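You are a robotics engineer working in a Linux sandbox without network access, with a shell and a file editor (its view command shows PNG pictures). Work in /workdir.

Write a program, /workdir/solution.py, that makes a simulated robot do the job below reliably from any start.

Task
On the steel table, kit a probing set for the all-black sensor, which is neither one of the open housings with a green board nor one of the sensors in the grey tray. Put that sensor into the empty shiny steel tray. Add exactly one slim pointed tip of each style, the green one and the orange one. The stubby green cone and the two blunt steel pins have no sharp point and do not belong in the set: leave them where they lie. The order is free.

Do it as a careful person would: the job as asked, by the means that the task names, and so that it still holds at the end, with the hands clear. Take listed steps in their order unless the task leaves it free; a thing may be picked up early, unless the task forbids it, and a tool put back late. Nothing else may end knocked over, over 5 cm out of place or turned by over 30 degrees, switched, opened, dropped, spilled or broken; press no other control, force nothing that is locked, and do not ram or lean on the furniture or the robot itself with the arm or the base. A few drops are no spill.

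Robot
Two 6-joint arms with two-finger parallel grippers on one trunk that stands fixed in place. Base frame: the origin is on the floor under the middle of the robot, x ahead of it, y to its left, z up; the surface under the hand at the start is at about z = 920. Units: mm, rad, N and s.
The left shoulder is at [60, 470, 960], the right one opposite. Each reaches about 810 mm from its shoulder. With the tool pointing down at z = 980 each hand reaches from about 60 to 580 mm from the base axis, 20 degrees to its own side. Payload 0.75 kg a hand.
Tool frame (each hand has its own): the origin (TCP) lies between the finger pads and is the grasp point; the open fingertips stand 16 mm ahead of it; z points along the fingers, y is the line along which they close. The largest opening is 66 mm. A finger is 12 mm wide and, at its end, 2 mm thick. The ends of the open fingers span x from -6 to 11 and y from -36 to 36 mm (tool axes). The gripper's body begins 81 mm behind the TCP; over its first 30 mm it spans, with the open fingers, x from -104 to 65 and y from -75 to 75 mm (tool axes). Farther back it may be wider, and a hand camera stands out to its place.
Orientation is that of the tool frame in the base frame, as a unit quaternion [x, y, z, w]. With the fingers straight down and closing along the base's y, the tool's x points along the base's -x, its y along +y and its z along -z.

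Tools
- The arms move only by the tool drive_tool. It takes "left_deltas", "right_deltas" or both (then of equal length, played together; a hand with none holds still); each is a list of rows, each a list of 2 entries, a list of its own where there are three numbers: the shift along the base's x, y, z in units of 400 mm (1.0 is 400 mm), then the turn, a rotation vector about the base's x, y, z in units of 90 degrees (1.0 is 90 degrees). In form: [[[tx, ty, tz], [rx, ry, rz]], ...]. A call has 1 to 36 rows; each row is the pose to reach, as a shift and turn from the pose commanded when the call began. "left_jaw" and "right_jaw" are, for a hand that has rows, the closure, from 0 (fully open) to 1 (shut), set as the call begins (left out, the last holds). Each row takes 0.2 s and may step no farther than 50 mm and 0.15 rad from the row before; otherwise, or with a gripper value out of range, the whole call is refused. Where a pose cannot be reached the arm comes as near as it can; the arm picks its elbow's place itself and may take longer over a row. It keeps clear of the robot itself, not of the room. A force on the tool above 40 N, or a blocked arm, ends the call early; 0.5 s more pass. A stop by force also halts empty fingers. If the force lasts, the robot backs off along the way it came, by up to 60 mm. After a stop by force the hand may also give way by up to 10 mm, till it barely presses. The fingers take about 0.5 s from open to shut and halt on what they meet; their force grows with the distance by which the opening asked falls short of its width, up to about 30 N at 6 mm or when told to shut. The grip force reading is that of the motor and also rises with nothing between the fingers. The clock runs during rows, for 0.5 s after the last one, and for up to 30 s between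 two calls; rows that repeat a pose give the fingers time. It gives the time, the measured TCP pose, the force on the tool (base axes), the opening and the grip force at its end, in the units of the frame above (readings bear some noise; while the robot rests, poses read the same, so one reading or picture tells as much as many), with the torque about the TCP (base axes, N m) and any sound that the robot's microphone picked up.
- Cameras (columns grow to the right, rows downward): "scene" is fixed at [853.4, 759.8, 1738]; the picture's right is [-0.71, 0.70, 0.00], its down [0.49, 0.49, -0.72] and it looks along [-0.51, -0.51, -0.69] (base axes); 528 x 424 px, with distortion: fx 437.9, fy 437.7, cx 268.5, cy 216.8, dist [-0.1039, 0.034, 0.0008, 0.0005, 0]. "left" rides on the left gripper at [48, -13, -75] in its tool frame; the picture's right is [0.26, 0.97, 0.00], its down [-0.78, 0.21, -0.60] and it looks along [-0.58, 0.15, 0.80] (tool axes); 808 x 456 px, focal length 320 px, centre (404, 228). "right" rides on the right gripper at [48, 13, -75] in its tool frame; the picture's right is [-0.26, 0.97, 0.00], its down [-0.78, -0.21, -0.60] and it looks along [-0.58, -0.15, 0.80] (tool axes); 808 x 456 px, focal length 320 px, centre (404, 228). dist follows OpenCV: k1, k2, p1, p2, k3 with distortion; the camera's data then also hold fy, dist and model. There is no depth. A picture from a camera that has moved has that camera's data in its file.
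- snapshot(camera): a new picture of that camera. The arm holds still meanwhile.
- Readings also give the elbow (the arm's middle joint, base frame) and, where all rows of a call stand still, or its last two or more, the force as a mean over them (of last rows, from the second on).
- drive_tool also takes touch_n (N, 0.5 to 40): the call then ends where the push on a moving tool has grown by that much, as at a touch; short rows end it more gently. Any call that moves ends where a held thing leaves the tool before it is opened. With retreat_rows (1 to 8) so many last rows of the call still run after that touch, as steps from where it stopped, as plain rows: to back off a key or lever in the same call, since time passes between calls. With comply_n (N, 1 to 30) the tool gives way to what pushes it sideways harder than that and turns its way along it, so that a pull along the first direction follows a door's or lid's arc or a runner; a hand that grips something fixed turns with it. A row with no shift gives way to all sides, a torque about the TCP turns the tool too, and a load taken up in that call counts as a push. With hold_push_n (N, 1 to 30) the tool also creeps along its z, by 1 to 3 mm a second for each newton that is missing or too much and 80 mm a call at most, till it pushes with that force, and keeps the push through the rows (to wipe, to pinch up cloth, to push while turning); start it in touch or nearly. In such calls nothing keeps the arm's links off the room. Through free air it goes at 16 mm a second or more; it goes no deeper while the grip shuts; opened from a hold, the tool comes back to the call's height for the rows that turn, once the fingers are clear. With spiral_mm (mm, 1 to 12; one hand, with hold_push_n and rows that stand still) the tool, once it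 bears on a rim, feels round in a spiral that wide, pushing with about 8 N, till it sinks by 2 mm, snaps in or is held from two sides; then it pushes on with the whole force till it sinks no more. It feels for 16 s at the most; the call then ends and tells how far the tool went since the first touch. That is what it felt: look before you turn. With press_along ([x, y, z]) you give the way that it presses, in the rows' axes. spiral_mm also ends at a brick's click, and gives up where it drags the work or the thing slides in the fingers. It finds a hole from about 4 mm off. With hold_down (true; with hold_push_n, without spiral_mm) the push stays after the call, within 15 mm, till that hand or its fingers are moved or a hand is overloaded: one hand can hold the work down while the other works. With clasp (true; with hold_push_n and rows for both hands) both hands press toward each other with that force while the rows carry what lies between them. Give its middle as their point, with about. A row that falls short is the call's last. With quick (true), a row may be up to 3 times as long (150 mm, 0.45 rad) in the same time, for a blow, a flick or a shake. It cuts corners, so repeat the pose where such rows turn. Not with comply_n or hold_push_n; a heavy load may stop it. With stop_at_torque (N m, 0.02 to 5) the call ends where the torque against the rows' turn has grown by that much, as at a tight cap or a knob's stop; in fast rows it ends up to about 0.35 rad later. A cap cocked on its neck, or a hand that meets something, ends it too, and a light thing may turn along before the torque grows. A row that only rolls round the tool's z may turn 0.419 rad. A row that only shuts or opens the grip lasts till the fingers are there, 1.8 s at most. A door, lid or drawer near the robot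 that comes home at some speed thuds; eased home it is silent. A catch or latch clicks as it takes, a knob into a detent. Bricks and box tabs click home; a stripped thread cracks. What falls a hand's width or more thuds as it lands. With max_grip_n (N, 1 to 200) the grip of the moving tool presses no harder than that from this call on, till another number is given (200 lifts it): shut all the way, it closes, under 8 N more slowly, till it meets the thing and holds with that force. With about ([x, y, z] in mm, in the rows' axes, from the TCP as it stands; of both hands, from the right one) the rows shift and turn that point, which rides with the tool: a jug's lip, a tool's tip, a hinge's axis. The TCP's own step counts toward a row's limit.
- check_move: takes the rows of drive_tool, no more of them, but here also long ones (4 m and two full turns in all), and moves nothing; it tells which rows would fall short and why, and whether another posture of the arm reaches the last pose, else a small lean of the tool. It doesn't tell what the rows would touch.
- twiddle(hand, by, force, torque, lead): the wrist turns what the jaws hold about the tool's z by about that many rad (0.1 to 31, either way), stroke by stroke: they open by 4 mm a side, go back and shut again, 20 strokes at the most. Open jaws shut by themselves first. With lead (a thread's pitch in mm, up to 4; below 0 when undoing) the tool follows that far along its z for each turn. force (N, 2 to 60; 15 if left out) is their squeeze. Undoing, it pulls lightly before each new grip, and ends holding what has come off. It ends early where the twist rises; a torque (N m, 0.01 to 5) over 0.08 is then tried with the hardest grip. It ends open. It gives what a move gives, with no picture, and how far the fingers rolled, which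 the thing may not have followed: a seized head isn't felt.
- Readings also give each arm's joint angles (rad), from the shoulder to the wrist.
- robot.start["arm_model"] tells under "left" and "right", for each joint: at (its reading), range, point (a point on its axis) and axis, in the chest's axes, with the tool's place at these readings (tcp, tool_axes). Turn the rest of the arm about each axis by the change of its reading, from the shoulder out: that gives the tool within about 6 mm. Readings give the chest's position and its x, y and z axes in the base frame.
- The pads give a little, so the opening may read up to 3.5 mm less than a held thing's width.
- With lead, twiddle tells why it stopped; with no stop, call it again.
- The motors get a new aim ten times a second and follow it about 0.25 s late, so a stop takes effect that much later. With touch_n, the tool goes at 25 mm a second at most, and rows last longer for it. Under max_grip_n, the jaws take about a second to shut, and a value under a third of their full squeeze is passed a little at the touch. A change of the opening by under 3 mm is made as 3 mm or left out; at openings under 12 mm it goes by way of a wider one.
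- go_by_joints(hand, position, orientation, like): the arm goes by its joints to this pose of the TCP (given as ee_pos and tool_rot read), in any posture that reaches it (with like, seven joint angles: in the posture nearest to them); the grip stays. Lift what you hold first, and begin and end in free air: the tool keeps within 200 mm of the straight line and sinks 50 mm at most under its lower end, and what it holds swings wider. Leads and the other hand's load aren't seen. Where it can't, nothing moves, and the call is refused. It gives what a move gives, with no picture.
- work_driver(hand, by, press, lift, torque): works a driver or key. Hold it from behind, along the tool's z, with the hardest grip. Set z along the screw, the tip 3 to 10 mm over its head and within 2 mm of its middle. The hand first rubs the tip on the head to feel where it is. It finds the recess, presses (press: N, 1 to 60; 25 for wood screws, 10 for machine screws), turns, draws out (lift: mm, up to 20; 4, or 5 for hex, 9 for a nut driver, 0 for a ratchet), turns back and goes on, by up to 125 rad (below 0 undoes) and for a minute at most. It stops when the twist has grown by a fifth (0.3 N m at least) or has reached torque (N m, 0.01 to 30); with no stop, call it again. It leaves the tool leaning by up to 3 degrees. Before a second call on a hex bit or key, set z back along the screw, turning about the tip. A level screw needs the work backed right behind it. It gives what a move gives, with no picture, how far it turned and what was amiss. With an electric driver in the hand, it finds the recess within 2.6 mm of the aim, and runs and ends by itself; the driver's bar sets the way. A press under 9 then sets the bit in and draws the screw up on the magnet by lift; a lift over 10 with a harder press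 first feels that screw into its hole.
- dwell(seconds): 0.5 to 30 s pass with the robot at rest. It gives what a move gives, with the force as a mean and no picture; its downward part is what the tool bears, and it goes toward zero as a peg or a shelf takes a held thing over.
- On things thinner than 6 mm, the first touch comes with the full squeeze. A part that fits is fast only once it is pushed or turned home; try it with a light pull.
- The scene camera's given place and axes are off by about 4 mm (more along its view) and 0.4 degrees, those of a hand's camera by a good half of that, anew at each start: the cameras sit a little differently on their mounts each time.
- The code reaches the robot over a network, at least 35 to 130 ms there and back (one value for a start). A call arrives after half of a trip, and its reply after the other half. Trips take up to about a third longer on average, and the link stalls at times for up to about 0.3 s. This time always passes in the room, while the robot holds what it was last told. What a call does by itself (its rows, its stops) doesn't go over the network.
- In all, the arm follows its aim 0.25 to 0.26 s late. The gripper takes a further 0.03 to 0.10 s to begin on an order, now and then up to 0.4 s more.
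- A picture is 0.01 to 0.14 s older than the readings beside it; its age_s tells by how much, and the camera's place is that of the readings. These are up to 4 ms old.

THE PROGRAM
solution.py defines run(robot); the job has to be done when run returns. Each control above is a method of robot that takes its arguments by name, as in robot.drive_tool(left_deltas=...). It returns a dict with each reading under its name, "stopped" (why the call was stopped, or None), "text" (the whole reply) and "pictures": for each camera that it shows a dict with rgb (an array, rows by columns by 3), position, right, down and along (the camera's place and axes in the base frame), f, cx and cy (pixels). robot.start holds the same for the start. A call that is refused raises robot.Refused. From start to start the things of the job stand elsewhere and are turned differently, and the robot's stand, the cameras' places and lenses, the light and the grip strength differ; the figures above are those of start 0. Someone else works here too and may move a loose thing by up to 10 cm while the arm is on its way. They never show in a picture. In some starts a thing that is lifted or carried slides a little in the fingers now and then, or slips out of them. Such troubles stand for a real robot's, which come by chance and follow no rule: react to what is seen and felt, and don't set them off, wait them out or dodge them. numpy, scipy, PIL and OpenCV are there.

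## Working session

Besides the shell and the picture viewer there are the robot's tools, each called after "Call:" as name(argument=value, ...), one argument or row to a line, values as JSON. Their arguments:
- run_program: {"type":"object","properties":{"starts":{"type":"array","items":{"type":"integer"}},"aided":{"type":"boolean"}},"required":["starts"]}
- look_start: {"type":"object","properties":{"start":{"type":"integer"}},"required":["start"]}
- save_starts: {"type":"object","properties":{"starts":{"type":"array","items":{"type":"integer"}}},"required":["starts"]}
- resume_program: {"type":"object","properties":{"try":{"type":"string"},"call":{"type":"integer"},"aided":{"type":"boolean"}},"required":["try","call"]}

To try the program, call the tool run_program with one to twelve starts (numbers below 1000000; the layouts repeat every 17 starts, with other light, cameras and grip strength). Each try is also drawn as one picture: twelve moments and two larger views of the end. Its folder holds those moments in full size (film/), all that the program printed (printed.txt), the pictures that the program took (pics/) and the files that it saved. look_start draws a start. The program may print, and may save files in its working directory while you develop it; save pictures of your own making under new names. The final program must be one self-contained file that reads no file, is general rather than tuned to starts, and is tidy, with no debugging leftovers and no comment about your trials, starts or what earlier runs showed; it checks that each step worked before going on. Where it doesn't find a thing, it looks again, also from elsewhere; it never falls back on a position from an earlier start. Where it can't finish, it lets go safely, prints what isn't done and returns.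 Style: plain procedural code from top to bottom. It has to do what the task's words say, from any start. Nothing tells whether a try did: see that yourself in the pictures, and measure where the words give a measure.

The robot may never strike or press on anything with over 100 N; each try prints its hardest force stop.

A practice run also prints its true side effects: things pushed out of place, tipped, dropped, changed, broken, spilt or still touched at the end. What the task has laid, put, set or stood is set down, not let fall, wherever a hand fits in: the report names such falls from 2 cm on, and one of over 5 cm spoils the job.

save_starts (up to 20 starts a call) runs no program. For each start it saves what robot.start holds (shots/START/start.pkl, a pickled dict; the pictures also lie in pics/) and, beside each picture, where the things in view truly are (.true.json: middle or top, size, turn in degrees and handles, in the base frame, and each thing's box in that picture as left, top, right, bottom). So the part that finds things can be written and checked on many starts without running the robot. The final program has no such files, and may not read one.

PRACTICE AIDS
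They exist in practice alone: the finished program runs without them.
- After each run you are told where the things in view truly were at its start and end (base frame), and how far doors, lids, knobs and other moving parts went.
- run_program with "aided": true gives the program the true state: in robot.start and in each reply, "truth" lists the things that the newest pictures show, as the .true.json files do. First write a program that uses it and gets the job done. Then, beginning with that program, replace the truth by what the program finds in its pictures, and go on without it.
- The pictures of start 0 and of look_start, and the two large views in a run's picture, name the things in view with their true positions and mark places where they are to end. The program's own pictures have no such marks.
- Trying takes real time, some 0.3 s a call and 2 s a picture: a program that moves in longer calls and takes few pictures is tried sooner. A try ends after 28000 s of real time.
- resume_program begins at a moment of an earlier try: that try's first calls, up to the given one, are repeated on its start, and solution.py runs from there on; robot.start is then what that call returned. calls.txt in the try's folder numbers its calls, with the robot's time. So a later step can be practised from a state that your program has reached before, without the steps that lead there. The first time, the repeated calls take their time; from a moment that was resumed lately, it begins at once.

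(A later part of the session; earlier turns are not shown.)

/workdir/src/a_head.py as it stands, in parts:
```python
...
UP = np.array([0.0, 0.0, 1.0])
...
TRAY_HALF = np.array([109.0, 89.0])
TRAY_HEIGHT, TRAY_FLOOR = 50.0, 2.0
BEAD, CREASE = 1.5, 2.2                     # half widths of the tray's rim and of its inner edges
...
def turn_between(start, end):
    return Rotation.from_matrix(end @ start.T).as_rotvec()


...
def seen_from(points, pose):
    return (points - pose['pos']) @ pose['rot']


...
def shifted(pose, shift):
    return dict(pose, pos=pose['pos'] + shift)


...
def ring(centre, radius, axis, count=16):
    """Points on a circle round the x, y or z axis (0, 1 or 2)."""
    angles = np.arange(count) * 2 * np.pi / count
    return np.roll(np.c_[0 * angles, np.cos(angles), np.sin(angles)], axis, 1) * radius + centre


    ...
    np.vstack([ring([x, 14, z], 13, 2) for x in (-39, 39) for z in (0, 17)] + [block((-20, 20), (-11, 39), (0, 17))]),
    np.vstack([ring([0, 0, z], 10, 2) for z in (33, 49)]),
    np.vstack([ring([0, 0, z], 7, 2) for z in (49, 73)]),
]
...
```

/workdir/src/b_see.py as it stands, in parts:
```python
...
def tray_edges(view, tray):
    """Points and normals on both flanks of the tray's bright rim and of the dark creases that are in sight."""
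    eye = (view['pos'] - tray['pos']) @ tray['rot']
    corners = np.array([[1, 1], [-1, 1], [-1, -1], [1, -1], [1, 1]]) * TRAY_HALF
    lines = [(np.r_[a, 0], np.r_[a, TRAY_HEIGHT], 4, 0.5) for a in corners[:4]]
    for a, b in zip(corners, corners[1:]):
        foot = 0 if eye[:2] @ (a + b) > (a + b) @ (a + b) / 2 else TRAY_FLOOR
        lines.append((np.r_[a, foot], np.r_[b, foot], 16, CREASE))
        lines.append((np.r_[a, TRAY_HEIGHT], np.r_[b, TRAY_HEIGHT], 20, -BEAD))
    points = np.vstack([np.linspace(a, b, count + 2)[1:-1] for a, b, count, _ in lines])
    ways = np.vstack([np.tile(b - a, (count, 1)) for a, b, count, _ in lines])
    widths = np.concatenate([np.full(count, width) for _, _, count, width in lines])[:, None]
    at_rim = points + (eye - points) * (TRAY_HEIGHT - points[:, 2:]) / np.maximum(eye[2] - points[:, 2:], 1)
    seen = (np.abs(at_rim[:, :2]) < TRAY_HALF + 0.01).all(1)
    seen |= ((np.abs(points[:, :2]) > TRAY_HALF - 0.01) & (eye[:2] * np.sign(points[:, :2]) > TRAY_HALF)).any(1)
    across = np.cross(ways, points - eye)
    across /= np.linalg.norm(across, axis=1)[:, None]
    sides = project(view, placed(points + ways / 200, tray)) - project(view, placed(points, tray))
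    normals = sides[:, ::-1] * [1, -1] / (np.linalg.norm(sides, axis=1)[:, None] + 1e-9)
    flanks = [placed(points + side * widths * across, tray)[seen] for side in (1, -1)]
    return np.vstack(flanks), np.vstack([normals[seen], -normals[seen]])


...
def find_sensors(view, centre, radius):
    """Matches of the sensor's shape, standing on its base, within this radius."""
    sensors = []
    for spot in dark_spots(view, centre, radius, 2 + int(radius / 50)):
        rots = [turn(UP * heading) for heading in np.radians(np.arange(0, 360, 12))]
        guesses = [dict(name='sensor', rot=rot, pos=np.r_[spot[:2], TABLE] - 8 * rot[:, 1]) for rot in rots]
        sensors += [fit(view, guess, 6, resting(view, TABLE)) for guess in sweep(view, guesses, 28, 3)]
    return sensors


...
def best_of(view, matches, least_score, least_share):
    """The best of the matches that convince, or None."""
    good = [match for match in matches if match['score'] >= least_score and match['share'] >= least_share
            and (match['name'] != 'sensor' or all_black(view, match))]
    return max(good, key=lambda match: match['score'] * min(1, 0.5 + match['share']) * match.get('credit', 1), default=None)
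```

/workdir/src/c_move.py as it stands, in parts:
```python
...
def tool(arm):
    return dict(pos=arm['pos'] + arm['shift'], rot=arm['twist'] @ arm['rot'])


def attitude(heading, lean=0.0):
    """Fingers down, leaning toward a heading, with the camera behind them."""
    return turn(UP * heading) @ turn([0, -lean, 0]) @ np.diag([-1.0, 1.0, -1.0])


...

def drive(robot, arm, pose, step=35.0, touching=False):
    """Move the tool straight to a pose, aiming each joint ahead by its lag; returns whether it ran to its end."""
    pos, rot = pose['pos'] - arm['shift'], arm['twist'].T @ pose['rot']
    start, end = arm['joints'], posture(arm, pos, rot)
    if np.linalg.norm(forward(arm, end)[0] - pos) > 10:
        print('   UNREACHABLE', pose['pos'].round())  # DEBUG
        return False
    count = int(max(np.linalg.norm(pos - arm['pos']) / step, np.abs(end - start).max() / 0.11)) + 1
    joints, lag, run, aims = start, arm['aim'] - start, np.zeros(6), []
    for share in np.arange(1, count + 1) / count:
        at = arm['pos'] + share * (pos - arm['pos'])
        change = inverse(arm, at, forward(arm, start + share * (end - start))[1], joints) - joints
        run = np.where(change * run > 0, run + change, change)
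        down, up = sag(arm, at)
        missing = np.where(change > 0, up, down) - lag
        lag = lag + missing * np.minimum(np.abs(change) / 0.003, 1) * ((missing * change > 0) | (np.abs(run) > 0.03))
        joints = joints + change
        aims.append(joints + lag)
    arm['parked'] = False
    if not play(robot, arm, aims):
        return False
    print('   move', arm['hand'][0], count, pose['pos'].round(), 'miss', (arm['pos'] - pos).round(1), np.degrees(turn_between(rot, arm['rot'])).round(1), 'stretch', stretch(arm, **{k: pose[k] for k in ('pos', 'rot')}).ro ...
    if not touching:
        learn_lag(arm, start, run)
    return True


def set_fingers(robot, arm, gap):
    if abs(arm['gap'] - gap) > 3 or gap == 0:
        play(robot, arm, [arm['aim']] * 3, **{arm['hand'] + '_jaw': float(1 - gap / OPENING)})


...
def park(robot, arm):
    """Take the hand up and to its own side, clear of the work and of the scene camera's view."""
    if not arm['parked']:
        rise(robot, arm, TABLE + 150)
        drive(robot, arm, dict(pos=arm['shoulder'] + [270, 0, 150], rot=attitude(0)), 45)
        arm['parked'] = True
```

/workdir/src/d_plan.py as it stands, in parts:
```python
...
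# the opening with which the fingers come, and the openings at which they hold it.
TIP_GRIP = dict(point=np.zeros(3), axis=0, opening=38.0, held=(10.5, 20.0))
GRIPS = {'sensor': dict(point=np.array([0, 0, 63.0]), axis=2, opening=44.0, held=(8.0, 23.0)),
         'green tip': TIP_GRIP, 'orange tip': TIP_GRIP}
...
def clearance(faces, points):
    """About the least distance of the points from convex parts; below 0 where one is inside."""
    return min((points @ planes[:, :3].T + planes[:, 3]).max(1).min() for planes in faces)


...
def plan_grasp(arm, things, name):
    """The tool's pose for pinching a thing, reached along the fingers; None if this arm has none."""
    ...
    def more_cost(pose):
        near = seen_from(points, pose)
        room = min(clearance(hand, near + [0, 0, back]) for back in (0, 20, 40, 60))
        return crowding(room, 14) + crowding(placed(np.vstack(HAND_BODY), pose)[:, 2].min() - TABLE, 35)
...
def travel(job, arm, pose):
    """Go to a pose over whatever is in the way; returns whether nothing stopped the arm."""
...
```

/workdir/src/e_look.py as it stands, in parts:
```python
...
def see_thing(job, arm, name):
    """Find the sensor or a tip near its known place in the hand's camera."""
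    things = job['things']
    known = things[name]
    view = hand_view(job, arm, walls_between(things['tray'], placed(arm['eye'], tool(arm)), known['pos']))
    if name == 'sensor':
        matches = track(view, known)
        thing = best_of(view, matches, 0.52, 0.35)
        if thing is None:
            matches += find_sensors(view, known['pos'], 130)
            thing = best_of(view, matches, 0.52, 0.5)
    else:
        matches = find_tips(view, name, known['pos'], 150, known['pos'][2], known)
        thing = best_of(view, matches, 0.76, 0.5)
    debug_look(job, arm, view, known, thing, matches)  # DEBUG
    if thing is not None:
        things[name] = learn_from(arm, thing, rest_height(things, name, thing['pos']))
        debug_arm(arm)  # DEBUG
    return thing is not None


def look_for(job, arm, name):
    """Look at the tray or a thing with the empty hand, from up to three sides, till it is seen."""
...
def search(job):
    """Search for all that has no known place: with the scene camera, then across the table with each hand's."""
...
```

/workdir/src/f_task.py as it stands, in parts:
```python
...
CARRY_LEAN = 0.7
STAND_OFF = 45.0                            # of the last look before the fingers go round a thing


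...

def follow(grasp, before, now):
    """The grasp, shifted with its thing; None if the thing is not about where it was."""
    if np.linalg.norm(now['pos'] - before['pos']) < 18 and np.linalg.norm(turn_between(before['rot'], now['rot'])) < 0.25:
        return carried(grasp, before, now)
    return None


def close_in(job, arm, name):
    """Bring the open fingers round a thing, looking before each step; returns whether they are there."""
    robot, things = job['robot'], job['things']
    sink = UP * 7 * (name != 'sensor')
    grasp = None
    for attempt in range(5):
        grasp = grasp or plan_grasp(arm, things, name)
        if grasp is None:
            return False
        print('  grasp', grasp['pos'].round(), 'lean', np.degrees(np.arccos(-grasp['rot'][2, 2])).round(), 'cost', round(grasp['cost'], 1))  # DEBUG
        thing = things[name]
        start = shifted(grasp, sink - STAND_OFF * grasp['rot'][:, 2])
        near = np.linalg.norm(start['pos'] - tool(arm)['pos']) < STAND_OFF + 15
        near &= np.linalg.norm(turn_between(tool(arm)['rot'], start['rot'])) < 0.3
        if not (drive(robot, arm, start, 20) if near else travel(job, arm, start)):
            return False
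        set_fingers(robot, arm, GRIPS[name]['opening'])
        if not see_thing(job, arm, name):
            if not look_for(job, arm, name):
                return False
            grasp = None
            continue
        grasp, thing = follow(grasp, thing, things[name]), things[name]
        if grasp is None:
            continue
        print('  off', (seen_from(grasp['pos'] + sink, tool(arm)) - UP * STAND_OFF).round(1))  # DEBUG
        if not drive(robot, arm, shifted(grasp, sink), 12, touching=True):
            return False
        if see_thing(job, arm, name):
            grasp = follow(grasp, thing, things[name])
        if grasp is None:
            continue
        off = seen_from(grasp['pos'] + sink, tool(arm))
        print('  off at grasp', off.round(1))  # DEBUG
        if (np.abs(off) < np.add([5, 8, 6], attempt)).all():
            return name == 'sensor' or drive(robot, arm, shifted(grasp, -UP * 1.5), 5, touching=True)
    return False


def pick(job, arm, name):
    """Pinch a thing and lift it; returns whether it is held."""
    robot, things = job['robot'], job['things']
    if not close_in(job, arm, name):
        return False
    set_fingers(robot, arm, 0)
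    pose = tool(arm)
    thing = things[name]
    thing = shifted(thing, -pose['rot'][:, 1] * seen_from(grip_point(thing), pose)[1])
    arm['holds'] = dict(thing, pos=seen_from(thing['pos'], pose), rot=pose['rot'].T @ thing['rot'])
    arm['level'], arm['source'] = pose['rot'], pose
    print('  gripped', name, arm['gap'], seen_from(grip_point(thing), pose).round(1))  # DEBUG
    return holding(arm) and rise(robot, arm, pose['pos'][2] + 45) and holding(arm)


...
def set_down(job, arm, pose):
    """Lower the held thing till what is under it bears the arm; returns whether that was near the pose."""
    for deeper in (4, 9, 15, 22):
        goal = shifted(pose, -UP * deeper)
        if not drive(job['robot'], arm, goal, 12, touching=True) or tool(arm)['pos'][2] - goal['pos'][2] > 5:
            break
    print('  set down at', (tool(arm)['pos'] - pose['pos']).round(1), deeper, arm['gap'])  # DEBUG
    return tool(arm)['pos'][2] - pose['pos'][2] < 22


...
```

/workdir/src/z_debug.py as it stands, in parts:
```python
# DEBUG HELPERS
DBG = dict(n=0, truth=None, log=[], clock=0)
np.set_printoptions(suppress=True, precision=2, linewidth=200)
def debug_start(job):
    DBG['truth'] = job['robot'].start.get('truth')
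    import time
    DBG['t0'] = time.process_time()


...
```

```bash
cd /workdir && grep -H "moved" runs/009*/printed.txt | python -c "
import sys,re,numpy as np
for l in sys.stdin:
    m=re.search(r'moved \[(.*?)\]',l)
    if m and np.linalg.norm(np.array(m[1].split(),float))>25: print(l.strip()[:170])
"; grep -h "set down\|gripped" runs/009*/printed.txt | paste - - | cut -c1-120
python - <<'EOF'
p='/workdir/src/a_head.py';t=open(p).read()
t=t.replace("TRAY_HEIGHT, TRAY_FLOOR = 50.0, 2.0","TRAY_HEIGHT, TRAY_FLOOR = 50.0, 4.0")
t=t.replace("ring([0, 0, z], 10, 2) for z in (33, 49)","ring([0, 0, z], 9.7, 2) for z in (33, 47)").replace("ring([0, 0, z], 7, 2) for z in (49, 73)","ring([0, 0, z], 7.5, 2) for z in (47, 72.5)")
open(p,'w').write(t)
p='/workdir/src/b_see.py';t=open(p).read()
t=t.replace("/ 2 else TRAY_FLOOR\n","/ 2 else TRAY_FLOOR / 2\n")
t=t.replace("    return sensors\n","    return [sensor for sensor in sensors if np.abs(sensor['pos'] - centre)[:2].max() < radius + 20]\n")
open(p,'w').write(t)
p='/workdir/src/c_move.py';t=open(p).read()
t=t.replace("count = int(max(np.linalg.norm(pos - arm['pos']) / step, np.abs(end - start).max() / 0.11)) + 1","count = int(max(np.linalg.norm(pos - arm['pos']) / step, np.abs(end - start).max() / 0.09)) + 3")
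t=t.replace("""    for share in np.arange(1, count + 1) / count:
        at = arm""","""    for share in np.sin(np.arange(1, count + 1) / count * np.pi / 2) ** 2:
        at = arm""")
t=t.replace("def drive(robot, arm, pose, step=35.0,","def drive(robot, arm, pose, step=30.0,")
t=t.replace("""    arm['parked'] = False
    if not play""","""    arm['parked'] = False
    entry = dict(hand=arm['hand'], start=start, aim=arm['aim'].copy(), aims=aims, end=end, run=run, touching=touching, lag=arm['lag'].copy(), guessed=arm['guessed'].copy(), holds=arm['holds'] and arm['holds']['name'])  # DEBUG
    if not play""")
t=t.replace("""    if not touching:
        learn_lag""","""    DBG['moves'].append(dict(entry, got=arm['joints'], pos=arm['pos'], want=pos, shoulder=arm['shoulder']))  # DEBUG
    if not touching:
        learn_lag""")
t=t.replace("rot=attitude(0)), 45)","rot=attitude(0)))")
open(p,'w').write(t)
p='/workdir/src/z_debug.py';t=open(p).read()
t=t.replace("log=[], clock=0","log=[], clock=0, moves=[]").replace("    import time\n    tray =","    import time, pickle\n    pickle.dump(DBG['moves'], open('moves.pkl', 'wb'))\n    tray =")
open(p,'w').write(t)
p='/workdir/src/d_plan.py';t=open(p).read()
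t=t.replace("opening=38.0, held=(10.5, 20.0))","opening=38.0, held=(10.5, 24.0), stand_off=np.array([0, 0, 45.0]))")
t=t.replace("opening=44.0, held=(8.0, 23.0)),","opening=48.0, held=(8.0, 23.0), stand_off=np.array([-32, 0, 72.0])),")
t=t.replace("room = min(clearance(hand, near + [0, 0, back]) for back in (0, 20, 40, 60))","room = min(clearance(hand, near + back * grip['stand_off']) for back in (0, 0.4, 0.8, 1.2))")
open(p,'w').write(t)
p='/workdir/src/e_look.py';t=open(p).read()
t=t.replace("thing = best_of(view, matches, 0.52, 0.35)","thing = best_of(view, matches, 0.54, 0.35)").replace("thing = best_of(view, matches, 0.52, 0.5)","thing = best_of(view, matches, 0.58, 0.6)")
open(p,'w').write(t)
p='/workdir/src/f_task.py';t=open(p).read()
a=t.index("def close_in(");b=t.index("def pick(")
t=t[:a]+'''def close_in(job, arm, name):
    """Bring the open fingers round a thing, looking before each step; returns whether they are there."""
    robot, things, grip = job['robot'], job['things'], GRIPS[name]
    sink = UP * 7 * (name != 'sensor')
    grasp, misses = None, 0
    for _ in range(6):
        grasp = grasp or plan_grasp(arm, things, name)
        if grasp is None:
            return False
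        print('  grasp', grasp['pos'].round(), 'lean', np.degrees(np.arccos(-grasp['rot'][2, 2])).round(), 'cost', round(grasp['cost'], 1))  # DEBUG
        thing = things[name]
        start = shifted(grasp, sink - grasp['rot'] @ grip['stand_off'])
        near = np.linalg.norm(grasp['pos'] - tool(arm)['pos']) < 25 and np.linalg.norm(turn_between(tool(arm)['rot'], start['rot'])) < 0.3
        if not (drive(robot, arm, start, 20) if near else travel(job, arm, start)):
            return False
        set_fingers(robot, arm, grip['opening'])
        if not see_thing(job, arm, name):
            if not look_for(job, arm, name):
                return False
            grasp = None
            continue
        grasp, thing = follow(grasp, thing, things[name], 18), things[name]
        if grasp is None:
            continue
        print('  off', (seen_from(grasp['pos'] + sink, tool(arm)) - grip['stand_off']).round(1))  # DEBUG
        if not drive(robot, arm, shifted(grasp, sink), 15, touching=True):
            return False
        finer = follow(grasp, thing, things[name], 9) if see_thing(job, arm, name) else None
        if finer is None:
            things[name] = thing
        grasp = finer or grasp
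        off = seen_from(grasp['pos'] + sink, tool(arm))
        print('  off at grasp', off.round(1), finer is not None)  # DEBUG
        if (finer or misses) and (np.abs(off) < np.add([5, 8, 6], misses)).all():
            return name == 'sensor' or drive(robot, arm, shifted(grasp, -UP * 1.5), 10, touching=True)
        misses += 1
    return False


'''+t[b:]
t=t.replace("def follow(grasp, before, now):","def follow(grasp, before, now, slack):").replace("- before['pos']) < 18 and","- before['pos']) < slack and")
t=t.replace("for deeper in (4, 9, 15, 22):","for deeper in (3, 7, 12, 17, 23):").replace("- goal['pos'][2] > 5:","- goal['pos'][2] > 4:")
t=t.replace("STAND_OFF = 45.0                            # of the last look before the fingers go round a thing\n","")
open(p,'w').write(t)
EOF
python build.py; grep -n STAND_OFF solution.py
```

```text
runs/009_start0/printed.txt:  look 7 t=17 left sensor: [705.8 246.9 920.5] yaw -86 tilt 1.4 score 0.61 share 0.83 moved [ 43.1 -41.9   0.5]
runs/009_start0/printed.txt:  look 10 t=29 left sensor: [857.3  30.5 921.4] yaw -7 tilt 0.9 score 0.52 share 0.55 moved [ 151.8 -216.5    1.4]
runs/009_start0/printed.txt:  look 16 t=58 left sensor: [858.6  28.1 919.3] yaw 0 tilt 0.8 score 0.55 share 0.56 moved [ 154.2 -218.9   -0.7]
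runs/009_start0/printed.txt:  look 37 t=169 left sensor: [862.9  28.4 918.3] yaw -3 tilt 1.0 score 0.52 share 0.55 moved [ 159.3 -219.    -1.7]
runs/009_start11/printed.txt:  look 8 t=21 left sensor: [599.8 203.5 920.9] yaw -76 tilt 0.9 score 0.72 share 0.86 moved [-31.9 -45.7   0.9]
runs/009_start3/printed.txt:  look 5 t=9 left tray: [337.5 -71.5 921.6] yaw 8 tilt 4.1 score 0.71 share 0.69 moved [-26.9 -27.7   1.6]
runs/009_start4/printed.txt:  look 12 t=46 right tray: [374.   54.2 907.7] yaw 164 tilt 6.1 score 0.71 share 0.58 moved [-16.8 -20.6 -12.3]
  gripped green tip 13.7 [ 3.  -0.  11.1]	  set down at [1.3 1.  0.5] 9 13.7
  gripped orange tip 13.7 [ 2.7 -0.  11.8]	  set down at [-0.1  1.   2.6] 4 13.7
  gripped sensor 16.9 [8.2 0.  3.1]	  set down at [ 1.2 -3.2 -1.5] 9 16.9
  gripped green tip 13.7 [ 4.6 -0.  11.1]	  set down at [ 0.9 -0.4 -0.1] 9 13.7
  gripped orange tip 13.7 [ 4.2 -0.  10.6]	  set down at [-0.3  2.3  4. ] 4 13.7
  gripped sensor 17.5 [ 7.5 -0.   9.7]	  set down at [-0.5  0.7  1.8] 4 17.2
  gripped green tip 13.9 [ 2.9 -0.   7.3]	  set down at [-1.2 -2.2  7.1] 4 13.5
  gripped orange tip 13.9 [ 2.9 -0.   7.6]	  set down at [ 2.6 -1.1  3.8] 4 13.5
  gripped sensor 16.0 [7.6 0.  7.6]	  set down at [ 2.  -1.6  1.2] 4 15.6
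  gripped green tip 13.7 [ 3.7 -0.   6.9]	  set down at [ 0.3  1.3 -0.7] 9 13.7
  gripped orange tip 13.7 [ 2.9 -0.   6.5]	  set down at [ 1.7 -0.4  3.4] 4 13.7
  gripped sensor 17.3 [1.6 0.  5.7]	  set down at [ 1.8 -2.4  5.7] 4 17.3
  gripped green tip 13.6 [ 3.1 -0.   7.7]	  set down at [ 0.7  0.2 -4.2] 15 13.6
  gripped orange tip 13.6 [3.7 0.  7.2]	  set down at [ 0.6  0.7 -0.7] 9 13.6
  gripped sensor 17.2 [ 2.  -0.   4.8]	  set down at [ 0.9 -2.8  2.7] 4 17.2
  gripped green tip 13.7 [3.  0.  7.9]	  set down at [0.  0.9 3.6] 4 13.7
  gripped orange tip 13.8 [4.2 0.  8.7]	  set down at [2.3 1.3 5.2] 4 13.8
```

Call:
run_program(
  starts=[0,5,6,7,8,9,10,12,13,14,15,16],
)

```text
start 0: the program ran to its end; ended at 164 s after 94 calls; force stops 0; side effects: none; picture: runs/010_start0/film.png
truly, at the start (base frame, mm): pressure sensor middle [656.0, 286.0, 957.0], turned -84.0 degrees; steel tray middle [355.0, 0.0, 945.0], turned 165.0 degrees; dosing nozzle middle [510.0, -167.0, 927.0], turned 0.0 degrees; dosing nozzle middle [410.0, -167.0, 927.0], turned 0.0 degrees; tumbling cone middle [684.0, 46.0, 932.0], turned 23.0 degrees; eight millimetre gauge pin middle [631.0, -163.0, 925.0], turned 0.0 degrees; nine millimetre gauge pin middle [371.0, 227.0, 926.0], turned 0.0 degrees
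truly, at the end (base frame, mm): pressure sensor middle [337.0, 34.0, 961.0], turned -137.0 degrees; steel tray middle [360.0, 0.0, 945.0], turned 166.0 degrees; dosing nozzle middle [291.0, -24.0, 931.0], turned -103.0 degrees; dosing nozzle middle [372.0, -46.0, 931.0], turned -15.0 degrees; tumbling cone middle [684.0, 46.0, 932.0], turned 23.0 degrees; eight millimetre gauge pin middle [631.0, -163.0, 925.0], turned 0.0 degrees; nine millimetre gauge pin middle [371.0, 227.0, 926.0], turned 0.0 degrees; staked housing middle [590.0, -435.0, 937.0], turned -95.0 degrees; returned sensor middle [590.0, -610.0, 961.0], turned 1.0 degrees; returned sensor middle [710.0, -610.0, 961.0], turned 2.0 degrees; incoming tray middle [710.0, -610.0, 930.0], turned 0.0 degrees; staked housing middle [730.0, -465.0, 937.0], turned -94.0 degrees
88 tilt 0.0 score 0.98 share 1.00 moved [-1.3 -0.9 -1. ]
      twist [-0.7 -7.1  3.4] shift [-13.6   6.   -0.9]
  off at grasp [3.3 2.1 6. ] True
  grasp [ 497. -177.  936.] lean 10.0 cost 1.0
   move r 4 [ 496. -185.  988.] miss [ 0.5 -0.   4.4] [ 0.1 -0.4 -0.2] stretch 570.0 gap 37.8
  look 26 t=127 right orange tip: [ 498.9 -177.8  929.3] yaw 89 tilt 0.3 score 1.01 share 1.00 moved [1.6 1.2 1.3]
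      twist [-1.  -7.   3.5] shift [-13.6   6.   -2.2]
  off [-0.4 -0.6  3.3]
   move r 6 [ 499. -177.  943.] miss [ 0.1 -0.6 -1.8] [-0.1  0.1  0.3] stretch 560.0 gap 37.8
  look 27 t=129 right orange tip: [ 496.9 -179.   926.9] yaw 88 tilt 0.0 score 0.97 share 1.00 moved [-2.  -1.  -1.1]
      twist [-1.  -7.1  3.5] shift [-13.6   6.   -1.1]
  off at grasp [ 0.3  2.1 -0.8] True
   move r 3 [ 497. -178.  935.] miss [0.5 0.6 4.5] [ 0.2 -0.3  0.3] stretch 555.0 gap 37.4
  gripped orange tip 13.7 [ 5.1  0.  10.5]
   move r 5 [ 497. -176.  984.] miss [ 0.4 -0.2 -0.1] [-0.  -0.5 -0. ] stretch 571.0 gap 13.7
   move r 4 [ 498. -176. 1020.] miss [ 0.1 -0.2 -4.6] [-0.3  0.5 -0.1] stretch 581.0 gap 13.7
   move r 14 [ 298.  -79. 1035.] miss [-0.  -0.2  6. ] [ 0.  -0.1  0.2] stretch 412.0 gap 13.7
  look 28 t=139 right tray: [357.3  -1.7 912.9] yaw 164 tilt 0.2 score 0.77 share 0.49 moved [ 7.8 -0.3 -7.1]
      twist [-0.8 -7.2  4.3] shift [-20.5   5.2   5.7]
  place [72. 45. 24.] lean 6.0 cost 5.0
   move r 19 [ 268.  -26. 1020.] miss [ 0.9  2.2 -1.2] [0.5 0.3 0.1] stretch 567.0 gap 13.7
  look 29 t=146 right tray: [347.6  -5.  923.9] yaw 166 tilt 1.1 score 0.71 share 0.23 moved [-1.9 -3.6  3.9]
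      twist [-0.8 -6.1  3.2] shift [-17.1  10.1   3.3]
   move r 9 [268. -26. 941.] miss [1.2 3.  5.6] [ 1.1 -0.6  0.4] stretch 530.0 gap 13.7
  set down at [1.2 3.  2.6] 3 13.7
  let go 13.7 [269. -23. 946.]
   move r 6 [ 269.  -22. 1015.] miss [ 0.2  0.9 -3.2] [ 0.1 -0.  -0. ] stretch 559.0 gap 31.7
   move r 18 [ 256.  -33. 1045.] miss [-1.1  1.1  1.5] [-0.1  0.6  0.4] stretch 559.0 gap 65.5
  look 30 t=158 right orange tip: [266.7 -21.8 934.5] yaw -14 tilt 0.3 score 1.00 share 1.00 moved [ 1.2 -0.1  2.5]
      twist [-0.8 -5.8  3.2] shift [-17.1  10.1   0.8]
   move r 4 [ 255.  -32. 1070.] miss [0.7 2.  0.8] [ 0.1  0.2 -0.2] stretch 575.0 gap 65.5
   move r 17 [ 330. -470. 1110.] miss [-3.6 -1.3  0.6] [-0.1 -0.1  0.2] stretch 465.0 gap 65.5
END [2, 1, 1] looks 30 clock 163.8 force 32 cpu 9 [[33.0, -23.0], [-29.0, 47.0], [75.0, 42.0]]
The sensor and both tips lie in the tray.

start 5: the program ran to its end; ended at 396 s after 245 calls; force stops 0; side effects: none; picture: runs/010_start5/film.png
truly, at the start (base frame, mm): pressure sensor middle [673.0, 278.0, 957.0], turned 78.0 degrees; steel tray middle [412.0, 115.0, 945.0], turned -68.0 degrees; dosing nozzle middle [560.0, -67.0, 927.0], turned 0.0 degrees; dosing nozzle middle [460.0, -67.0, 927.0], turned 0.0 degrees; tumbling cone middle [723.0, 110.0, 932.0], turned -19.0 degrees; eight millimetre gauge pin middle [681.0, -63.0, 925.0], turned 0.0 degrees; nine millimetre gauge pin middle [421.0, 327.0, 926.0], turned 0.0 degrees
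truly, at the end (base frame, mm): pressure sensor middle [673.0, 278.0, 957.0], turned 78.0 degrees; steel tray middle [415.0, 116.0, 945.0], turned -67.0 degrees; dosing nozzle middle [422.0, 96.0, 931.0], turned -67.0 degrees; dosing nozzle middle [411.0, 53.0, 931.0], turned -48.0 degrees; tumbling cone middle [723.0, 110.0, 932.0], turned -19.0 degrees; eight millimetre gauge pin middle [681.0, -63.0, 925.0], turned 0.0 degrees; nine millimetre gauge pin middle [421.0, 327.0, 926.0], turned 0.0 degrees; returned sensor middle [640.0, -510.0, 961.0], turned 1.0 degrees; staked housing middle [640.0, -335.0, 937.0], turned -95.0 degrees
296. 1028.] miss [ 0.4 -0.   3.2] [ 0.1 -0.2 -0.1] stretch 500.0 gap 66.0
  look 74 t=351 left sensor: NONE 0.52/0.84/0.95 0.52/0.84/0.95 0.52/0.84/0.95
   move l 9 [ 574.  293. 1090.] miss [0.4 0.5 0.4] [ 0.1 -0.  -0. ] stretch 559.0 gap 66.0
  look 75 t=356 left sensor: [676.5 271.6 920.3] yaw 78 tilt 0.1 score 0.61 share 1.00 moved [ 0.5 -0.2  0.3]
      twist [ 0.2  0.4 -1.2] shift [ 1.6 -3.6  4.3]
  grasp [674. 273. 991.] lean 38.0 cost 0.1
   move l 9 [ 609.  296. 1028.] miss [-0.1 -0.4  1.4] [-0.2 -0.3  0.2] stretch 501.0 gap 66.0
  look 76 t=360 left sensor: NONE 0.51/0.84/0.93 0.51/0.84/0.93 0.51/0.84/0.93
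   move l 9 [ 575.  293. 1090.] miss [-0.  -0.5  0. ] [ 0.  -0.2  0.1] stretch 560.0 gap 66.0
  look 77 t=365 left sensor: [676.2 271.9 919.9] yaw 78 tilt 0.0 score 0.61 share 1.00 moved [-0.3  0.2 -0.1]
      twist [ 0.2  0.4 -1.2] shift [ 1.6 -3.6  4.5]
  grasp [674. 273. 991.] lean 38.0 cost 0.1
   move l 9 [ 609.  297. 1028.] miss [0.2 0.  0.8] [-0.1 -0.  -0.1] stretch 500.0 gap 66.0
  look 78 t=369 left sensor: NONE 0.50/0.88/0.94 0.50/0.88/0.94 0.50/0.88/0.94
   move l 9 [ 574.  293. 1090.] miss [-0.   0.5 -0.2] [-0.2  0.  -0.1] stretch 560.0 gap 66.0
  look 79 t=374 left sensor: [676.2 271.8 919.9] yaw 78 tilt 0.1 score 0.61 share 1.00 moved [ 0.1 -0.1 -0.1]
      twist [ 0.3  0.5 -1.2] shift [ 1.6 -3.6  4.6]
  grasp [674. 273. 991.] lean 38.0 cost 0.1
   move l 9 [ 609.  297. 1028.] miss [-0.5  0.2  2.4] [-0.  -0.  -0.1] stretch 500.0 gap 66.0
  look 80 t=379 left sensor: NONE 0.49/0.89/0.94 0.49/0.89/0.94 0.49/0.89/0.94
   move l 9 [ 574.  293. 1090.] miss [ 0.  -0.1  0.4] [0.  0.1 0. ] stretch 559.0 gap 66.0
  look 81 t=383 left sensor: [676.3 272.3 920.2] yaw 78 tilt 0.1 score 0.61 share 1.00 moved [0.1 0.1 0.2]
      twist [ 0.4  0.5 -1.2] shift [ 1.6 -3.6  4.6]
  grasp [674. 273. 991.] lean 38.0 cost 0.1
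   move l 9 [ 608.  297. 1028.] miss [0.3 0.1 1.8] [-0.1 -0.4 -0. ] stretch 500.0 gap 66.0
  look 82 t=388 left sensor: NONE 0.50/0.84/0.94 0.50/0.84/0.94 0.50/0.84/0.94
   move l 9 [ 574.  294. 1090.] miss [-0.3 -0.4  0.1] [ 0.1  0.1 -0. ] stretch 559.0 gap 66.0
  look 83 t=393 left sensor: [676.2 272.4 919.9] yaw 78 tilt 0.0 score 0.61 share 1.00 moved [ 0.2  0.  -0.1]
      twist [ 0.3  0.5 -1.2] shift [ 1.6 -3.6  4.7]
   move l 13 [ 330.  470. 1110.] miss [-0.3  0.1 -3.2] [0.1 0.2 0. ] stretch 436.0 gap 66.0
END [5, 1, 1] looks 83 clock 396.2 force 33 cpu 30 [[55.0, -301.0], [-65.0, 43.0], [-18.0, 14.0]]
Not in the tray: sensor

start 6: the program ran to its end; ended at 147 s after 79 calls; force stops 0; side effects: none; picture: runs/010_start6/film.png
truly, at the start (base frame, mm): pressure sensor middle [667.0, 204.0, 957.0], turned -50.0 degrees; steel tray middle [427.0, -64.0, 945.0], turned -169.0 degrees; dosing nozzle middle [510.0, -217.0, 927.0], turned 0.0 degrees; dosing nozzle middle [410.0, -217.0, 927.0], turned 0.0 degrees; tumbling cone middle [660.0, -20.0, 932.0], turned 47.0 degrees; eight millimetre gauge pin middle [631.0, -213.0, 925.0], turned 0.0 degrees; nine millimetre gauge pin middle [371.0, 177.0, 926.0], turned 0.0 degrees
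truly, at the end (base frame, mm): pressure sensor middle [398.0, -52.0, 961.0], turned -111.0 degrees; steel tray middle [423.0, -60.0, 945.0], turned -170.0 degrees; dosing nozzle middle [446.0, -100.0, 931.0], turned 0.0 degrees; dosing nozzle middle [375.0, -117.0, 931.0], turned -103.0 degrees; tumbling cone middle [660.0, -20.0, 932.0], turned 47.0 degrees; eight millimetre gauge pin middle [631.0, -213.0, 925.0], turned 0.0 degrees; nine millimetre gauge pin middle [371.0, 177.0, 926.0], turned 0.0 degrees; staked housing middle [590.0, -485.0, 937.0], turned -95.0 degrees; returned sensor middle [590.0, -660.0, 961.0], turned 1.0 degrees; staked housing middle [730.0, -515.0, 937.0], turned -94.0 degrees
9]
      twist [ 3.  -0.1 -1.9] shift [-1.3 -7.1  1.9]
  grasp [ 510. -233.  936.] lean 1.0 cost 0.4
   move r 15 [ 509. -233. 1014.] miss [ 1.2 -0.2  0.7] [-0.1 -0.3 -0.6] stretch 572.0 gap 65.5
   move r 4 [ 509. -233.  988.] miss [-0.2 -0.9  1.6] [-0.1 -0.1  0.2] stretch 561.0 gap 65.5
  look 21 t=111 right orange tip: [ 508.7 -236.5  928.5] yaw 91 tilt 0.1 score 1.02 share 1.00 moved [-1.2 -0.9  0.5]
      twist [ 2.8 -0.1 -1.9] shift [-1.3 -7.1  1.4]
  off [-0.6  0.3  1.3]
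   move r 6 [ 508. -234.  943.] miss [1.9 0.3 1.6] [-0.1 -0.2 -0.2] stretch 544.0 gap 37.6
  look 22 t=113 right orange tip: [ 508.8 -237.7  927.5] yaw 91 tilt 0.1 score 1.00 share 1.00 moved [ 0.1 -1.  -0.5]
      twist [ 2.8 -0.1 -1.9] shift [-1.3 -7.1  2. ]
  off at grasp [1.3 1.8 2. ] True
   move r 4 [ 509. -235.  934.] miss [1.1 1.2 4.1] [ 0.2 -0.1 -0.2] stretch 541.0 gap 37.8
  gripped orange tip 13.7 [ 4.4 -0.  10.2]
   move r 5 [ 510. -233.  983.] miss [0.5 0.8 0.2] [-0.2 -0.2 -0.2] stretch 558.0 gap 13.7
   move r 4 [ 510. -233. 1019.] miss [ 0.2  0.3 -1.3] [-0.   0.3  0.2] stretch 574.0 gap 13.7
   move r 15 [ 364. -135. 1035.] miss [-0.1 -0.1  4.4] [ 0.4  0.1 -0.2] stretch 407.0 gap 13.7
  look 23 t=124 right tray: [434.4 -63.7 919.9] yaw 11 tilt 1.3 score 0.71 share 0.42 moved [ 4.9  5.3 -0.1]
      twist [ 3.   1.2 -1.7] shift [ -3.2 -13.2   3.3]
  place [  9. -54.  22.] lean 1.0 cost 6.4
   move r 15 [ 449. -120. 1018.] miss [ 1.7 -0.9 -1.7] [-0.3 -0.  -0.1] stretch 581.0 gap 13.7
  look 24 t=130 right tray: [423.6 -72.6 919.6] yaw 12 tilt 0.9 score 0.70 share 0.34 moved [-5.8 -3.6 -0.4]
      twist [ 2.9  0.3 -2.2] shift [ 0.8 -9.6  4.3]
   move r 9 [ 449. -120.  939.] miss [2.8 1.  5.2] [ 0.2 -0.6 -0.1] stretch 558.0 gap 13.7
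  set down at [2.8 1.  2.2] 3 13.7
  let go 13.7 [ 452. -119.  944.]
   move r 6 [ 454. -120. 1015.] miss [-1.6  0.8 -3.2] [-0.2  0.3  0.4] stretch 580.0 gap 31.5
   move r 12 [ 431. -137. 1045.] miss [ 0.1  0.3 -2.1] [ 0.   0.4 -0.3] stretch 569.0 gap 65.5
  look 25 t=142 right orange tip: [ 449.6 -119.4  929.6] yaw 90 tilt 0.2 score 0.98 share 1.00 moved [-2.6  4.1 -2.4]
      twist [ 2.9  0.1 -2.2] shift [ 0.8 -9.6  6.5]
   move r 4 [ 432. -136. 1070.] miss [-0.2 -0.1 -0.9] [ 0.  -0.  -0.2] stretch 581.0 gap 65.5
   move r 14 [ 330. -470. 1110.] miss [ 1.   0.4 -2.5] [0.  0.2 0. ] stretch 436.0 gap 65.5
END [1, 1, 1] looks 25 clock 147.0 force 34 cpu 11 [[-28.0, 13.0], [-67.0, -36.0], [10.0, -53.0]]
The sensor and both tips lie in the tray.

start 7: the program ran to its end; ended at 147 s after 79 calls; force stops 0; side effects: none; picture: runs/010_start7/film.png
truly, at the start (base frame, mm): pressure sensor middle [472.0, 136.0, 957.0], turned -89.0 degrees; steel tray middle [398.0, -86.0, 945.0], turned 0.0 degrees; dosing nozzle middle [510.0, -217.0, 927.0], turned 0.0 degrees; dosing nozzle middle [410.0, -217.0, 927.0], turned 0.0 degrees; tumbling cone middle [704.0, 5.0, 932.0], turned 102.0 degrees; eight millimetre gauge pin middle [631.0, -213.0, 925.0], turned 0.0 degrees; nine millimetre gauge pin middle [371.0, 177.0, 926.0], turned 0.0 degrees; long harness plug middle [768.0, 383.0, 930.0], turned -125.0 degrees
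truly, at the end (base frame, mm): pressure sensor middle [364.0, -73.0, 961.0], turned -117.0 degrees; steel tray middle [393.0, -84.0, 945.0], turned 0.0 degrees; dosing nozzle middle [333.0, -128.0, 931.0], turned -106.0 degrees; dosing nozzle middle [424.0, -118.0, 931.0], turned 0.0 degrees; tumbling cone middle [704.0, 5.0, 932.0], turned 102.0 degrees; eight millimetre gauge pin middle [631.0, -213.0, 925.0], turned 0.0 degrees; nine millimetre gauge pin middle [371.0, 177.0, 926.0], turned 0.0 degrees; staked housing middle [590.0, -485.0, 937.0], turned -95.0 degrees; returned sensor middle [590.0, -660.0, 961.0], turned 1.0 degrees; staked housing middle [730.0, -515.0, 937.0], turned -94.0 degrees
5.1]
      twist [ 4.3 -3.7  2.1] shift [-7.6 -1.  -5.2]
  grasp [ 506. -229.  936.] lean 1.0 cost 0.4
   move r 14 [ 505. -229. 1014.] miss [ 0.  -1.7  1.3] [-0.2 -0.4 -0.2] stretch 581.0 gap 65.9
   move r 3 [ 505. -229.  988.] miss [ 0.4  0.4 -4.2] [-0.1 -0.1  0.4] stretch 577.0 gap 65.9
  look 22 t=111 right orange tip: [ 504.9 -236.1  928.3] yaw 89 tilt 0.1 score 1.02 share 1.00 moved [-1.  -3.9  0.3]
      twist [ 4.2 -3.7  2.1] shift [-7.6 -1.  -5.5]
  off [ 4.1  0.5 -5.3]
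   move r 5 [ 505. -233.  943.] miss [0.7 0.6 1.4] [-0.  -0.2 -0. ] stretch 559.0 gap 37.8
  look 23 t=113 right orange tip: [ 503.8 -237.8  927.6] yaw 89 tilt 0.1 score 1.02 share 1.00 moved [-1.1 -1.7 -0.4]
      twist [ 4.1 -3.7  2.1] shift [-7.6 -1.  -5.1]
  off at grasp [2.4 1.7 1.7] True
   move r 4 [ 504. -235.  935.] miss [1.4 0.1 0.8] [ 0.  -0.2  0.1] stretch 554.0 gap 37.8
  gripped orange tip 13.7 [ 3.2 -0.   6.9]
   move r 5 [ 504. -235.  980.] miss [ 1.3  0.3 -0.1] [-0.1 -0.1 -0.1] stretch 569.0 gap 13.7
   move r 4 [ 505. -234. 1016.] miss [ 0.2 -1.  -0.1] [-0.2 -0.1  0.2] stretch 579.0 gap 13.7
   move r 15 [ 333. -160. 1035.] miss [ 1.5 -0.2  4.2] [ 0.2  0.1 -0.1] stretch 391.0 gap 13.7
  look 24 t=124 right tray: [389.3 -91.  913. ] yaw -0 tilt 1.1 score 0.69 share 0.41 moved [-8.3  2.2 -7. ]
      twist [ 3.1 -4.2  2.4] shift [-0.2 -1.3  2.6]
  place [-72. -45.  19.] lean 1.0 cost 2.9
   move r 15 [ 326. -138. 1015.] miss [0.5 2.7 1.1] [ 0.6  0.2 -0.1] stretch 514.0 gap 13.7
  look 25 t=130 right tray: [401.7 -92.8 926.8] yaw -0 tilt 1.2 score 0.63 share 0.26 moved [4.1 0.4 6.8]
      twist [ 3.7 -3.1  2.4] shift [-2.6 -2.7 -3.2]
   move r 9 [ 326. -138.  936.] miss [-0.1  1.7  4.7] [ 0.9 -0.2 -0.2] stretch 484.0 gap 13.7
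  set down at [-0.1  1.7  1.7] 3 13.7
  let go 13.7 [ 325. -136.  941.]
   move r 6 [ 325. -136. 1015.] miss [0.2 1.1 0.2] [-0.  -0.2  0. ] stretch 518.0 gap 31.7
   move r 16 [ 310. -145. 1045.] miss [-1.3 -0.  -1.2] [-0.6  0.4 -0.1] stretch 518.0 gap 65.9
  look 26 t=142 right orange tip: [ 327.  -134.   930.6] yaw -16 tilt 0.1 score 0.99 share 1.00 moved [ 4.6  1.5 -1.4]
      twist [ 3.8 -3.1  2.4] shift [-2.6 -2.7 -1.9]
   move r 4 [ 309. -145. 1070.] miss [-0.6  0.2  0.5] [0.  0.  0.4] stretch 533.0 gap 65.9
   move r 13 [ 330. -470. 1110.] miss [-0.5 -0.4  0. ] [-0.1 -0.4  0.4] stretch 452.0 gap 65.9
END [1, 1, 1] looks 26 clock 147.4 force 30 cpu 12 [[-27.0, 17.0], [27.0, -42.0], [-70.0, -41.0]]
The sensor and both tips lie in the tray.

start 8: the program ran to its end; ended at 156 s after 85 calls; force stops 0; side effects: none; picture: runs/010_start8/film.png
truly, at the start (base frame, mm): pressure sensor middle [591.0, 317.0, 957.0], turned 63.0 degrees; steel tray middle [401.0, 40.0, 945.0], turned -109.0 degrees; dosing nozzle middle [560.0, -167.0, 927.0], turned 0.0 degrees; dosing nozzle middle [460.0, -167.0, 927.0], turned 0.0 degrees; tumbling cone middle [754.0, 73.0, 932.0], turned 140.0 degrees; eight millimetre gauge pin middle [681.0, -163.0, 925.0], turned 0.0 degrees; nine millimetre gauge pin middle [421.0, 227.0, 926.0], turned 0.0 degrees
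truly, at the end (base frame, mm): pressure sensor middle [403.0, 76.0, 961.0], turned 29.0 degrees; steel tray middle [398.0, 46.0, 945.0], turned -110.0 degrees; dosing nozzle middle [434.0, 11.0, 931.0], turned -30.0 degrees; dosing nozzle middle [361.0, 10.0, 931.0], turned -16.0 degrees; tumbling cone middle [754.0, 73.0, 932.0], turned 140.0 degrees; eight millimetre gauge pin middle [681.0, -163.0, 925.0], turned 0.0 degrees; nine millimetre gauge pin middle [421.0, 227.0, 926.0], turned 0.0 degrees; staked housing middle [640.0, -435.0, 937.0], turned -95.0 degrees; returned sensor middle [640.0, -610.0, 961.0], turned 1.0 degrees
ist [ 1.6 -1.7  0.2] shift [-10.7   5.2   0.6]
  grasp [ 552. -177.  937.] lean 19.0 cost 3.6
   move r 15 [ 549. -192. 1001.] miss [ 1.6 -1.   3.1] [ 0.  -1.1 -0.2] stretch 581.0 gap 65.7
   move r 3 [ 549. -192.  986.] miss [-1.7 -2.4 -8.3] [-0.7  0.9 -0.3] stretch 579.0 gap 65.7
  look 25 t=122 right orange tip: [ 551.5 -177.3  928.9] yaw 90 tilt 0.2 score 0.99 share 1.00 moved [-1.   0.1  0.9]
      twist [ 1.4 -1.7  0.2] shift [-10.7   5.2  -0.2]
  off [-6.3 -1.8 -9.3]
   move r 5 [ 551. -177.  944.] miss [-1.   1.  -4.4] [-0.1  0.2 -0.3] stretch 572.0 gap 37.7
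  look 26 t=124 right orange tip: [ 551.7 -178.1  926.8] yaw 90 tilt 0.0 score 0.96 share 1.00 moved [ 0.2 -0.6 -1.2]
      twist [ 1.4 -1.7  0.2] shift [-10.7   5.2   1. ]
  off at grasp [ 0.5 -1.3 -3.4] True
   move r 3 [ 551. -178.  935.] miss [-0.6  1.4  4.9] [ 0.7 -0.5 -0.2] stretch 569.0 gap 38.6
  gripped orange tip 13.9 [ 6.1 -0.   9.7]
   move r 5 [ 550. -176.  984.] miss [ 0.8 -1.   5.9] [-0.1 -1.  -0.1] stretch 578.0 gap 13.9
   move r 4 [ 550. -177. 1019.] miss [2.1 1.2 1.7] [ 0.1 -0.8 -0.3] stretch 578.0 gap 13.7
   move r 15 [ 344.  -34. 1035.] miss [-0.5  0.2 -0.8] [-0.3  0.2 -0.1] stretch 461.0 gap 13.7
  look 27 t=134 right tray: [399.3  41.3 915.4] yaw 71 tilt 0.2 score 0.76 share 0.43 moved [ 0.7 -0.6 -4.6]
      twist [ 1.6 -1.9  0. ] shift [-11.9   5.6   5.3]
  place [-45. -36.  23.] lean 20.0 cost 3.9
   move r 11 [ 418.  -12. 1019.] miss [ 0.2  1.3 -1. ] [ 0.1 -0.2  0.1] stretch 577.0 gap 13.7
  look 28 t=138 right tray: [399.5  52.7 920.4] yaw 72 tilt 0.8 score 0.79 share 0.19 moved [ 0.9 10.8  0.4]
      twist [ 1.4 -2.7 -0.4] shift [-14.7  -5.1   5.3]
   move r 9 [418. -12. 940.] miss [3.5 0.5 5.9] [ 0.6 -0.6 -0.4] stretch 559.0 gap 13.7
  set down at [3.5 0.5 2.9] 3 13.7
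  let go 13.7 [422. -12. 946.]
   move r 6 [ 423.  -12. 1015.] miss [-2.   1.6 -0.6] [0.3 0.3 0.1] stretch 581.0 gap 31.6
   move r 5 [ 386.  -51. 1045.] miss [-2.2 -0.3 -3.4] [-0.4  0.8  0.3] stretch 568.0 gap 65.7
  look 29 t=150 right orange tip: [420.8  -9.9 934.9] yaw 59 tilt 0.6 score 1.01 share 1.00 moved [-0.4  4.3  2.9]
      twist [ 1.  -2.3 -0.4] shift [-14.7  -5.1   2.9]
   move r 4 [ 383.  -52. 1070.] miss [ 1.1  1.1 -0.9] [ 0.   0.1 -0.1] stretch 580.0 gap 65.7
   move r 17 [ 330. -470. 1110.] miss [-0.5  0.2 -0.5] [0.2 0.1 0.1] stretch 454.0 gap 65.7
END [1, 1, 1] looks 29 clock 156.0 force 29 cpu 9 [[31.0, 12.0], [-60.0, 24.0], [-43.0, -37.0]]
The sensor and both tips lie in the tray.

start 9: the program ran to its end; ended at 148 s after 82 calls; force stops 0; side effects: none; picture: runs/010_start9/film.png
truly, at the start (base frame, mm): pressure sensor middle [600.0, 216.0, 957.0], turned -144.0 degrees; steel tray middle [490.0, -64.0, 945.0], turned 86.0 degrees; dosing nozzle middle [510.0, -217.0, 927.0], turned 0.0 degrees; dosing nozzle middle [410.0, -217.0, 927.0], turned 0.0 degrees; tumbling cone middle [632.0, -132.0, 932.0], turned -54.0 degrees; eight millimetre gauge pin middle [631.0, -213.0, 925.0], turned 0.0 degrees; nine millimetre gauge pin middle [371.0, 177.0, 926.0], turned 0.0 degrees
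truly, at the end (base frame, mm): pressure sensor middle [466.0, -20.0, 961.0], turned -176.0 degrees; steel tray middle [478.0, -65.0, 945.0], turned 85.0 degrees; dosing nozzle middle [477.0, -123.0, 931.0], turned -3.0 degrees; dosing nozzle middle [438.0, -123.0, 931.0], turned 1.0 degrees; tumbling cone middle [632.0, -132.0, 932.0], turned -54.0 degrees; eight millimetre gauge pin middle [631.0, -213.0, 925.0], turned 0.0 degrees; nine millimetre gauge pin middle [371.0, 177.0, 926.0], turned 0.0 degrees; staked housing middle [590.0, -485.0, 937.0], turned -95.0 degrees; returned sensor middle [590.0, -660.0, 961.0], turned 1.0 degrees
.2]
      twist [ 1.7 -1.6 -0.8] shift [ 9.5 -1.6  0.7]
  grasp [ 517. -227.  936.] lean 1.0 cost 0.4
   move r 14 [ 516. -227. 1014.] miss [ 2.4 -1.7  0.5] [-0.3 -0.5 -0.2] stretch 572.0 gap 65.8
   move r 4 [ 516. -227.  988.] miss [-1.1  0.1 -0.1] [-0.1 -0.1  0.5] stretch 561.0 gap 65.8
  look 22 t=114 right orange tip: [ 517.8 -232.9  928.1] yaw 88 tilt 0.1 score 1.01 share 1.00 moved [ 1.  -2.8  0.1]
      twist [ 1.6 -1.6 -0.8] shift [ 9.5 -1.6  0.6]
  off [ 2.8 -2.1 -0.2]
   move r 5 [ 518. -230.  943.] miss [-1.   0.7 -1.3] [-0.1 -0.1 -0.3] stretch 545.0 gap 37.8
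  look 23 t=116 right orange tip: [ 518.3 -235.3  927.3] yaw 88 tilt 0.2 score 0.99 share 1.00 moved [ 0.6 -2.2 -0.7]
      twist [ 1.4 -1.7 -0.8] shift [ 9.5 -1.6  1.2]
  off at grasp [ 2.9 -1.7 -0.6] True
   move r 3 [ 518. -232.  935.] miss [-1.   1.6  3.5] [0.3 0.1 0.4] stretch 541.0 gap 38.6
  gripped orange tip 13.8 [ 4.4 -0.   9.3]
   move r 5 [ 516. -231.  982.] miss [ 1.6 -3.5  3.8] [ 0.2 -0.7 -0.3] stretch 557.0 gap 13.8
   move r 4 [ 518. -234. 1019.] miss [ 0.  -0.2  2.5] [ 0.1 -0.2  0. ] stretch 570.0 gap 13.8
   move r 14 [ 429. -127. 1035.] miss [ 0.7 -0.7  7.5] [ 0.4 -0.1 -0.2] stretch 440.0 gap 13.8
  look 24 t=126 right tray: [497.3 -67.1 917.4] yaw 84 tilt 2.2 score 0.67 share 0.45 moved [-2.  -0.3 -2.6]
      twist [ 0.  -3.4  0.6] shift [9.2 0.1 3.2]
  place [-72.  -0.  22.] lean 5.0 cost 4.6
   move r 13 [ 494. -139. 1018.] miss [ 0.7 -0.6  0.5] [-0.1 -0.2  0.1] stretch 581.0 gap 13.8
  look 25 t=131 right tray: [493.9 -63.  922.5] yaw 86 tilt 2.4 score 0.65 share 0.30 moved [-5.4  3.8  2.5]
      twist [-2.4 -3.5  0. ] shift [13.6  0.4  3.7]
   move r 9 [ 494. -139.  939.] miss [0.9 1.7 6.1] [ 0.7 -0.9 -0.1] stretch 555.0 gap 13.8
  set down at [0.9 1.7 3.1] 3 13.8
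  let go 13.8 [ 495. -137.  945.]
   move r 6 [ 497. -138. 1015.] miss [ 1.  -0.8  1.4] [-0.1 -0.1  0.1] stretch 581.0 gap 31.8
   move r 13 [ 470. -155. 1045.] miss [ 0.7  0.8 -1. ] [-0.2 -0.1  0.4] stretch 561.0 gap 65.8
  look 26 t=143 right orange tip: [ 492.1 -141.2  931.1] yaw 87 tilt 0.1 score 0.99 share 1.00 moved [-3.1 -0.8 -0.9]
      twist [-2.4 -3.6  0. ] shift [13.6  0.4  4.6]
   move r 4 [ 470. -154. 1070.] miss [0.  0.3 0.9] [ 0.3 -0.  -0.1] stretch 575.0 gap 65.8
   move r 14 [ 330. -470. 1110.] miss [-1.4 -1.7  1.7] [ 0.3 -0.   0.3] stretch 437.0 gap 65.8
END [1, 1, 1] looks 26 clock 148.3 force 32 cpu 8 [[42.0, 26.0], [-72.0, 41.0], [-75.0, 2.0]]
The sensor and both tips lie in the tray.

start 10: the program ran to its end; ended at 184 s after 102 calls; force stops 0; side effects: none; picture: runs/010_start10/film.png
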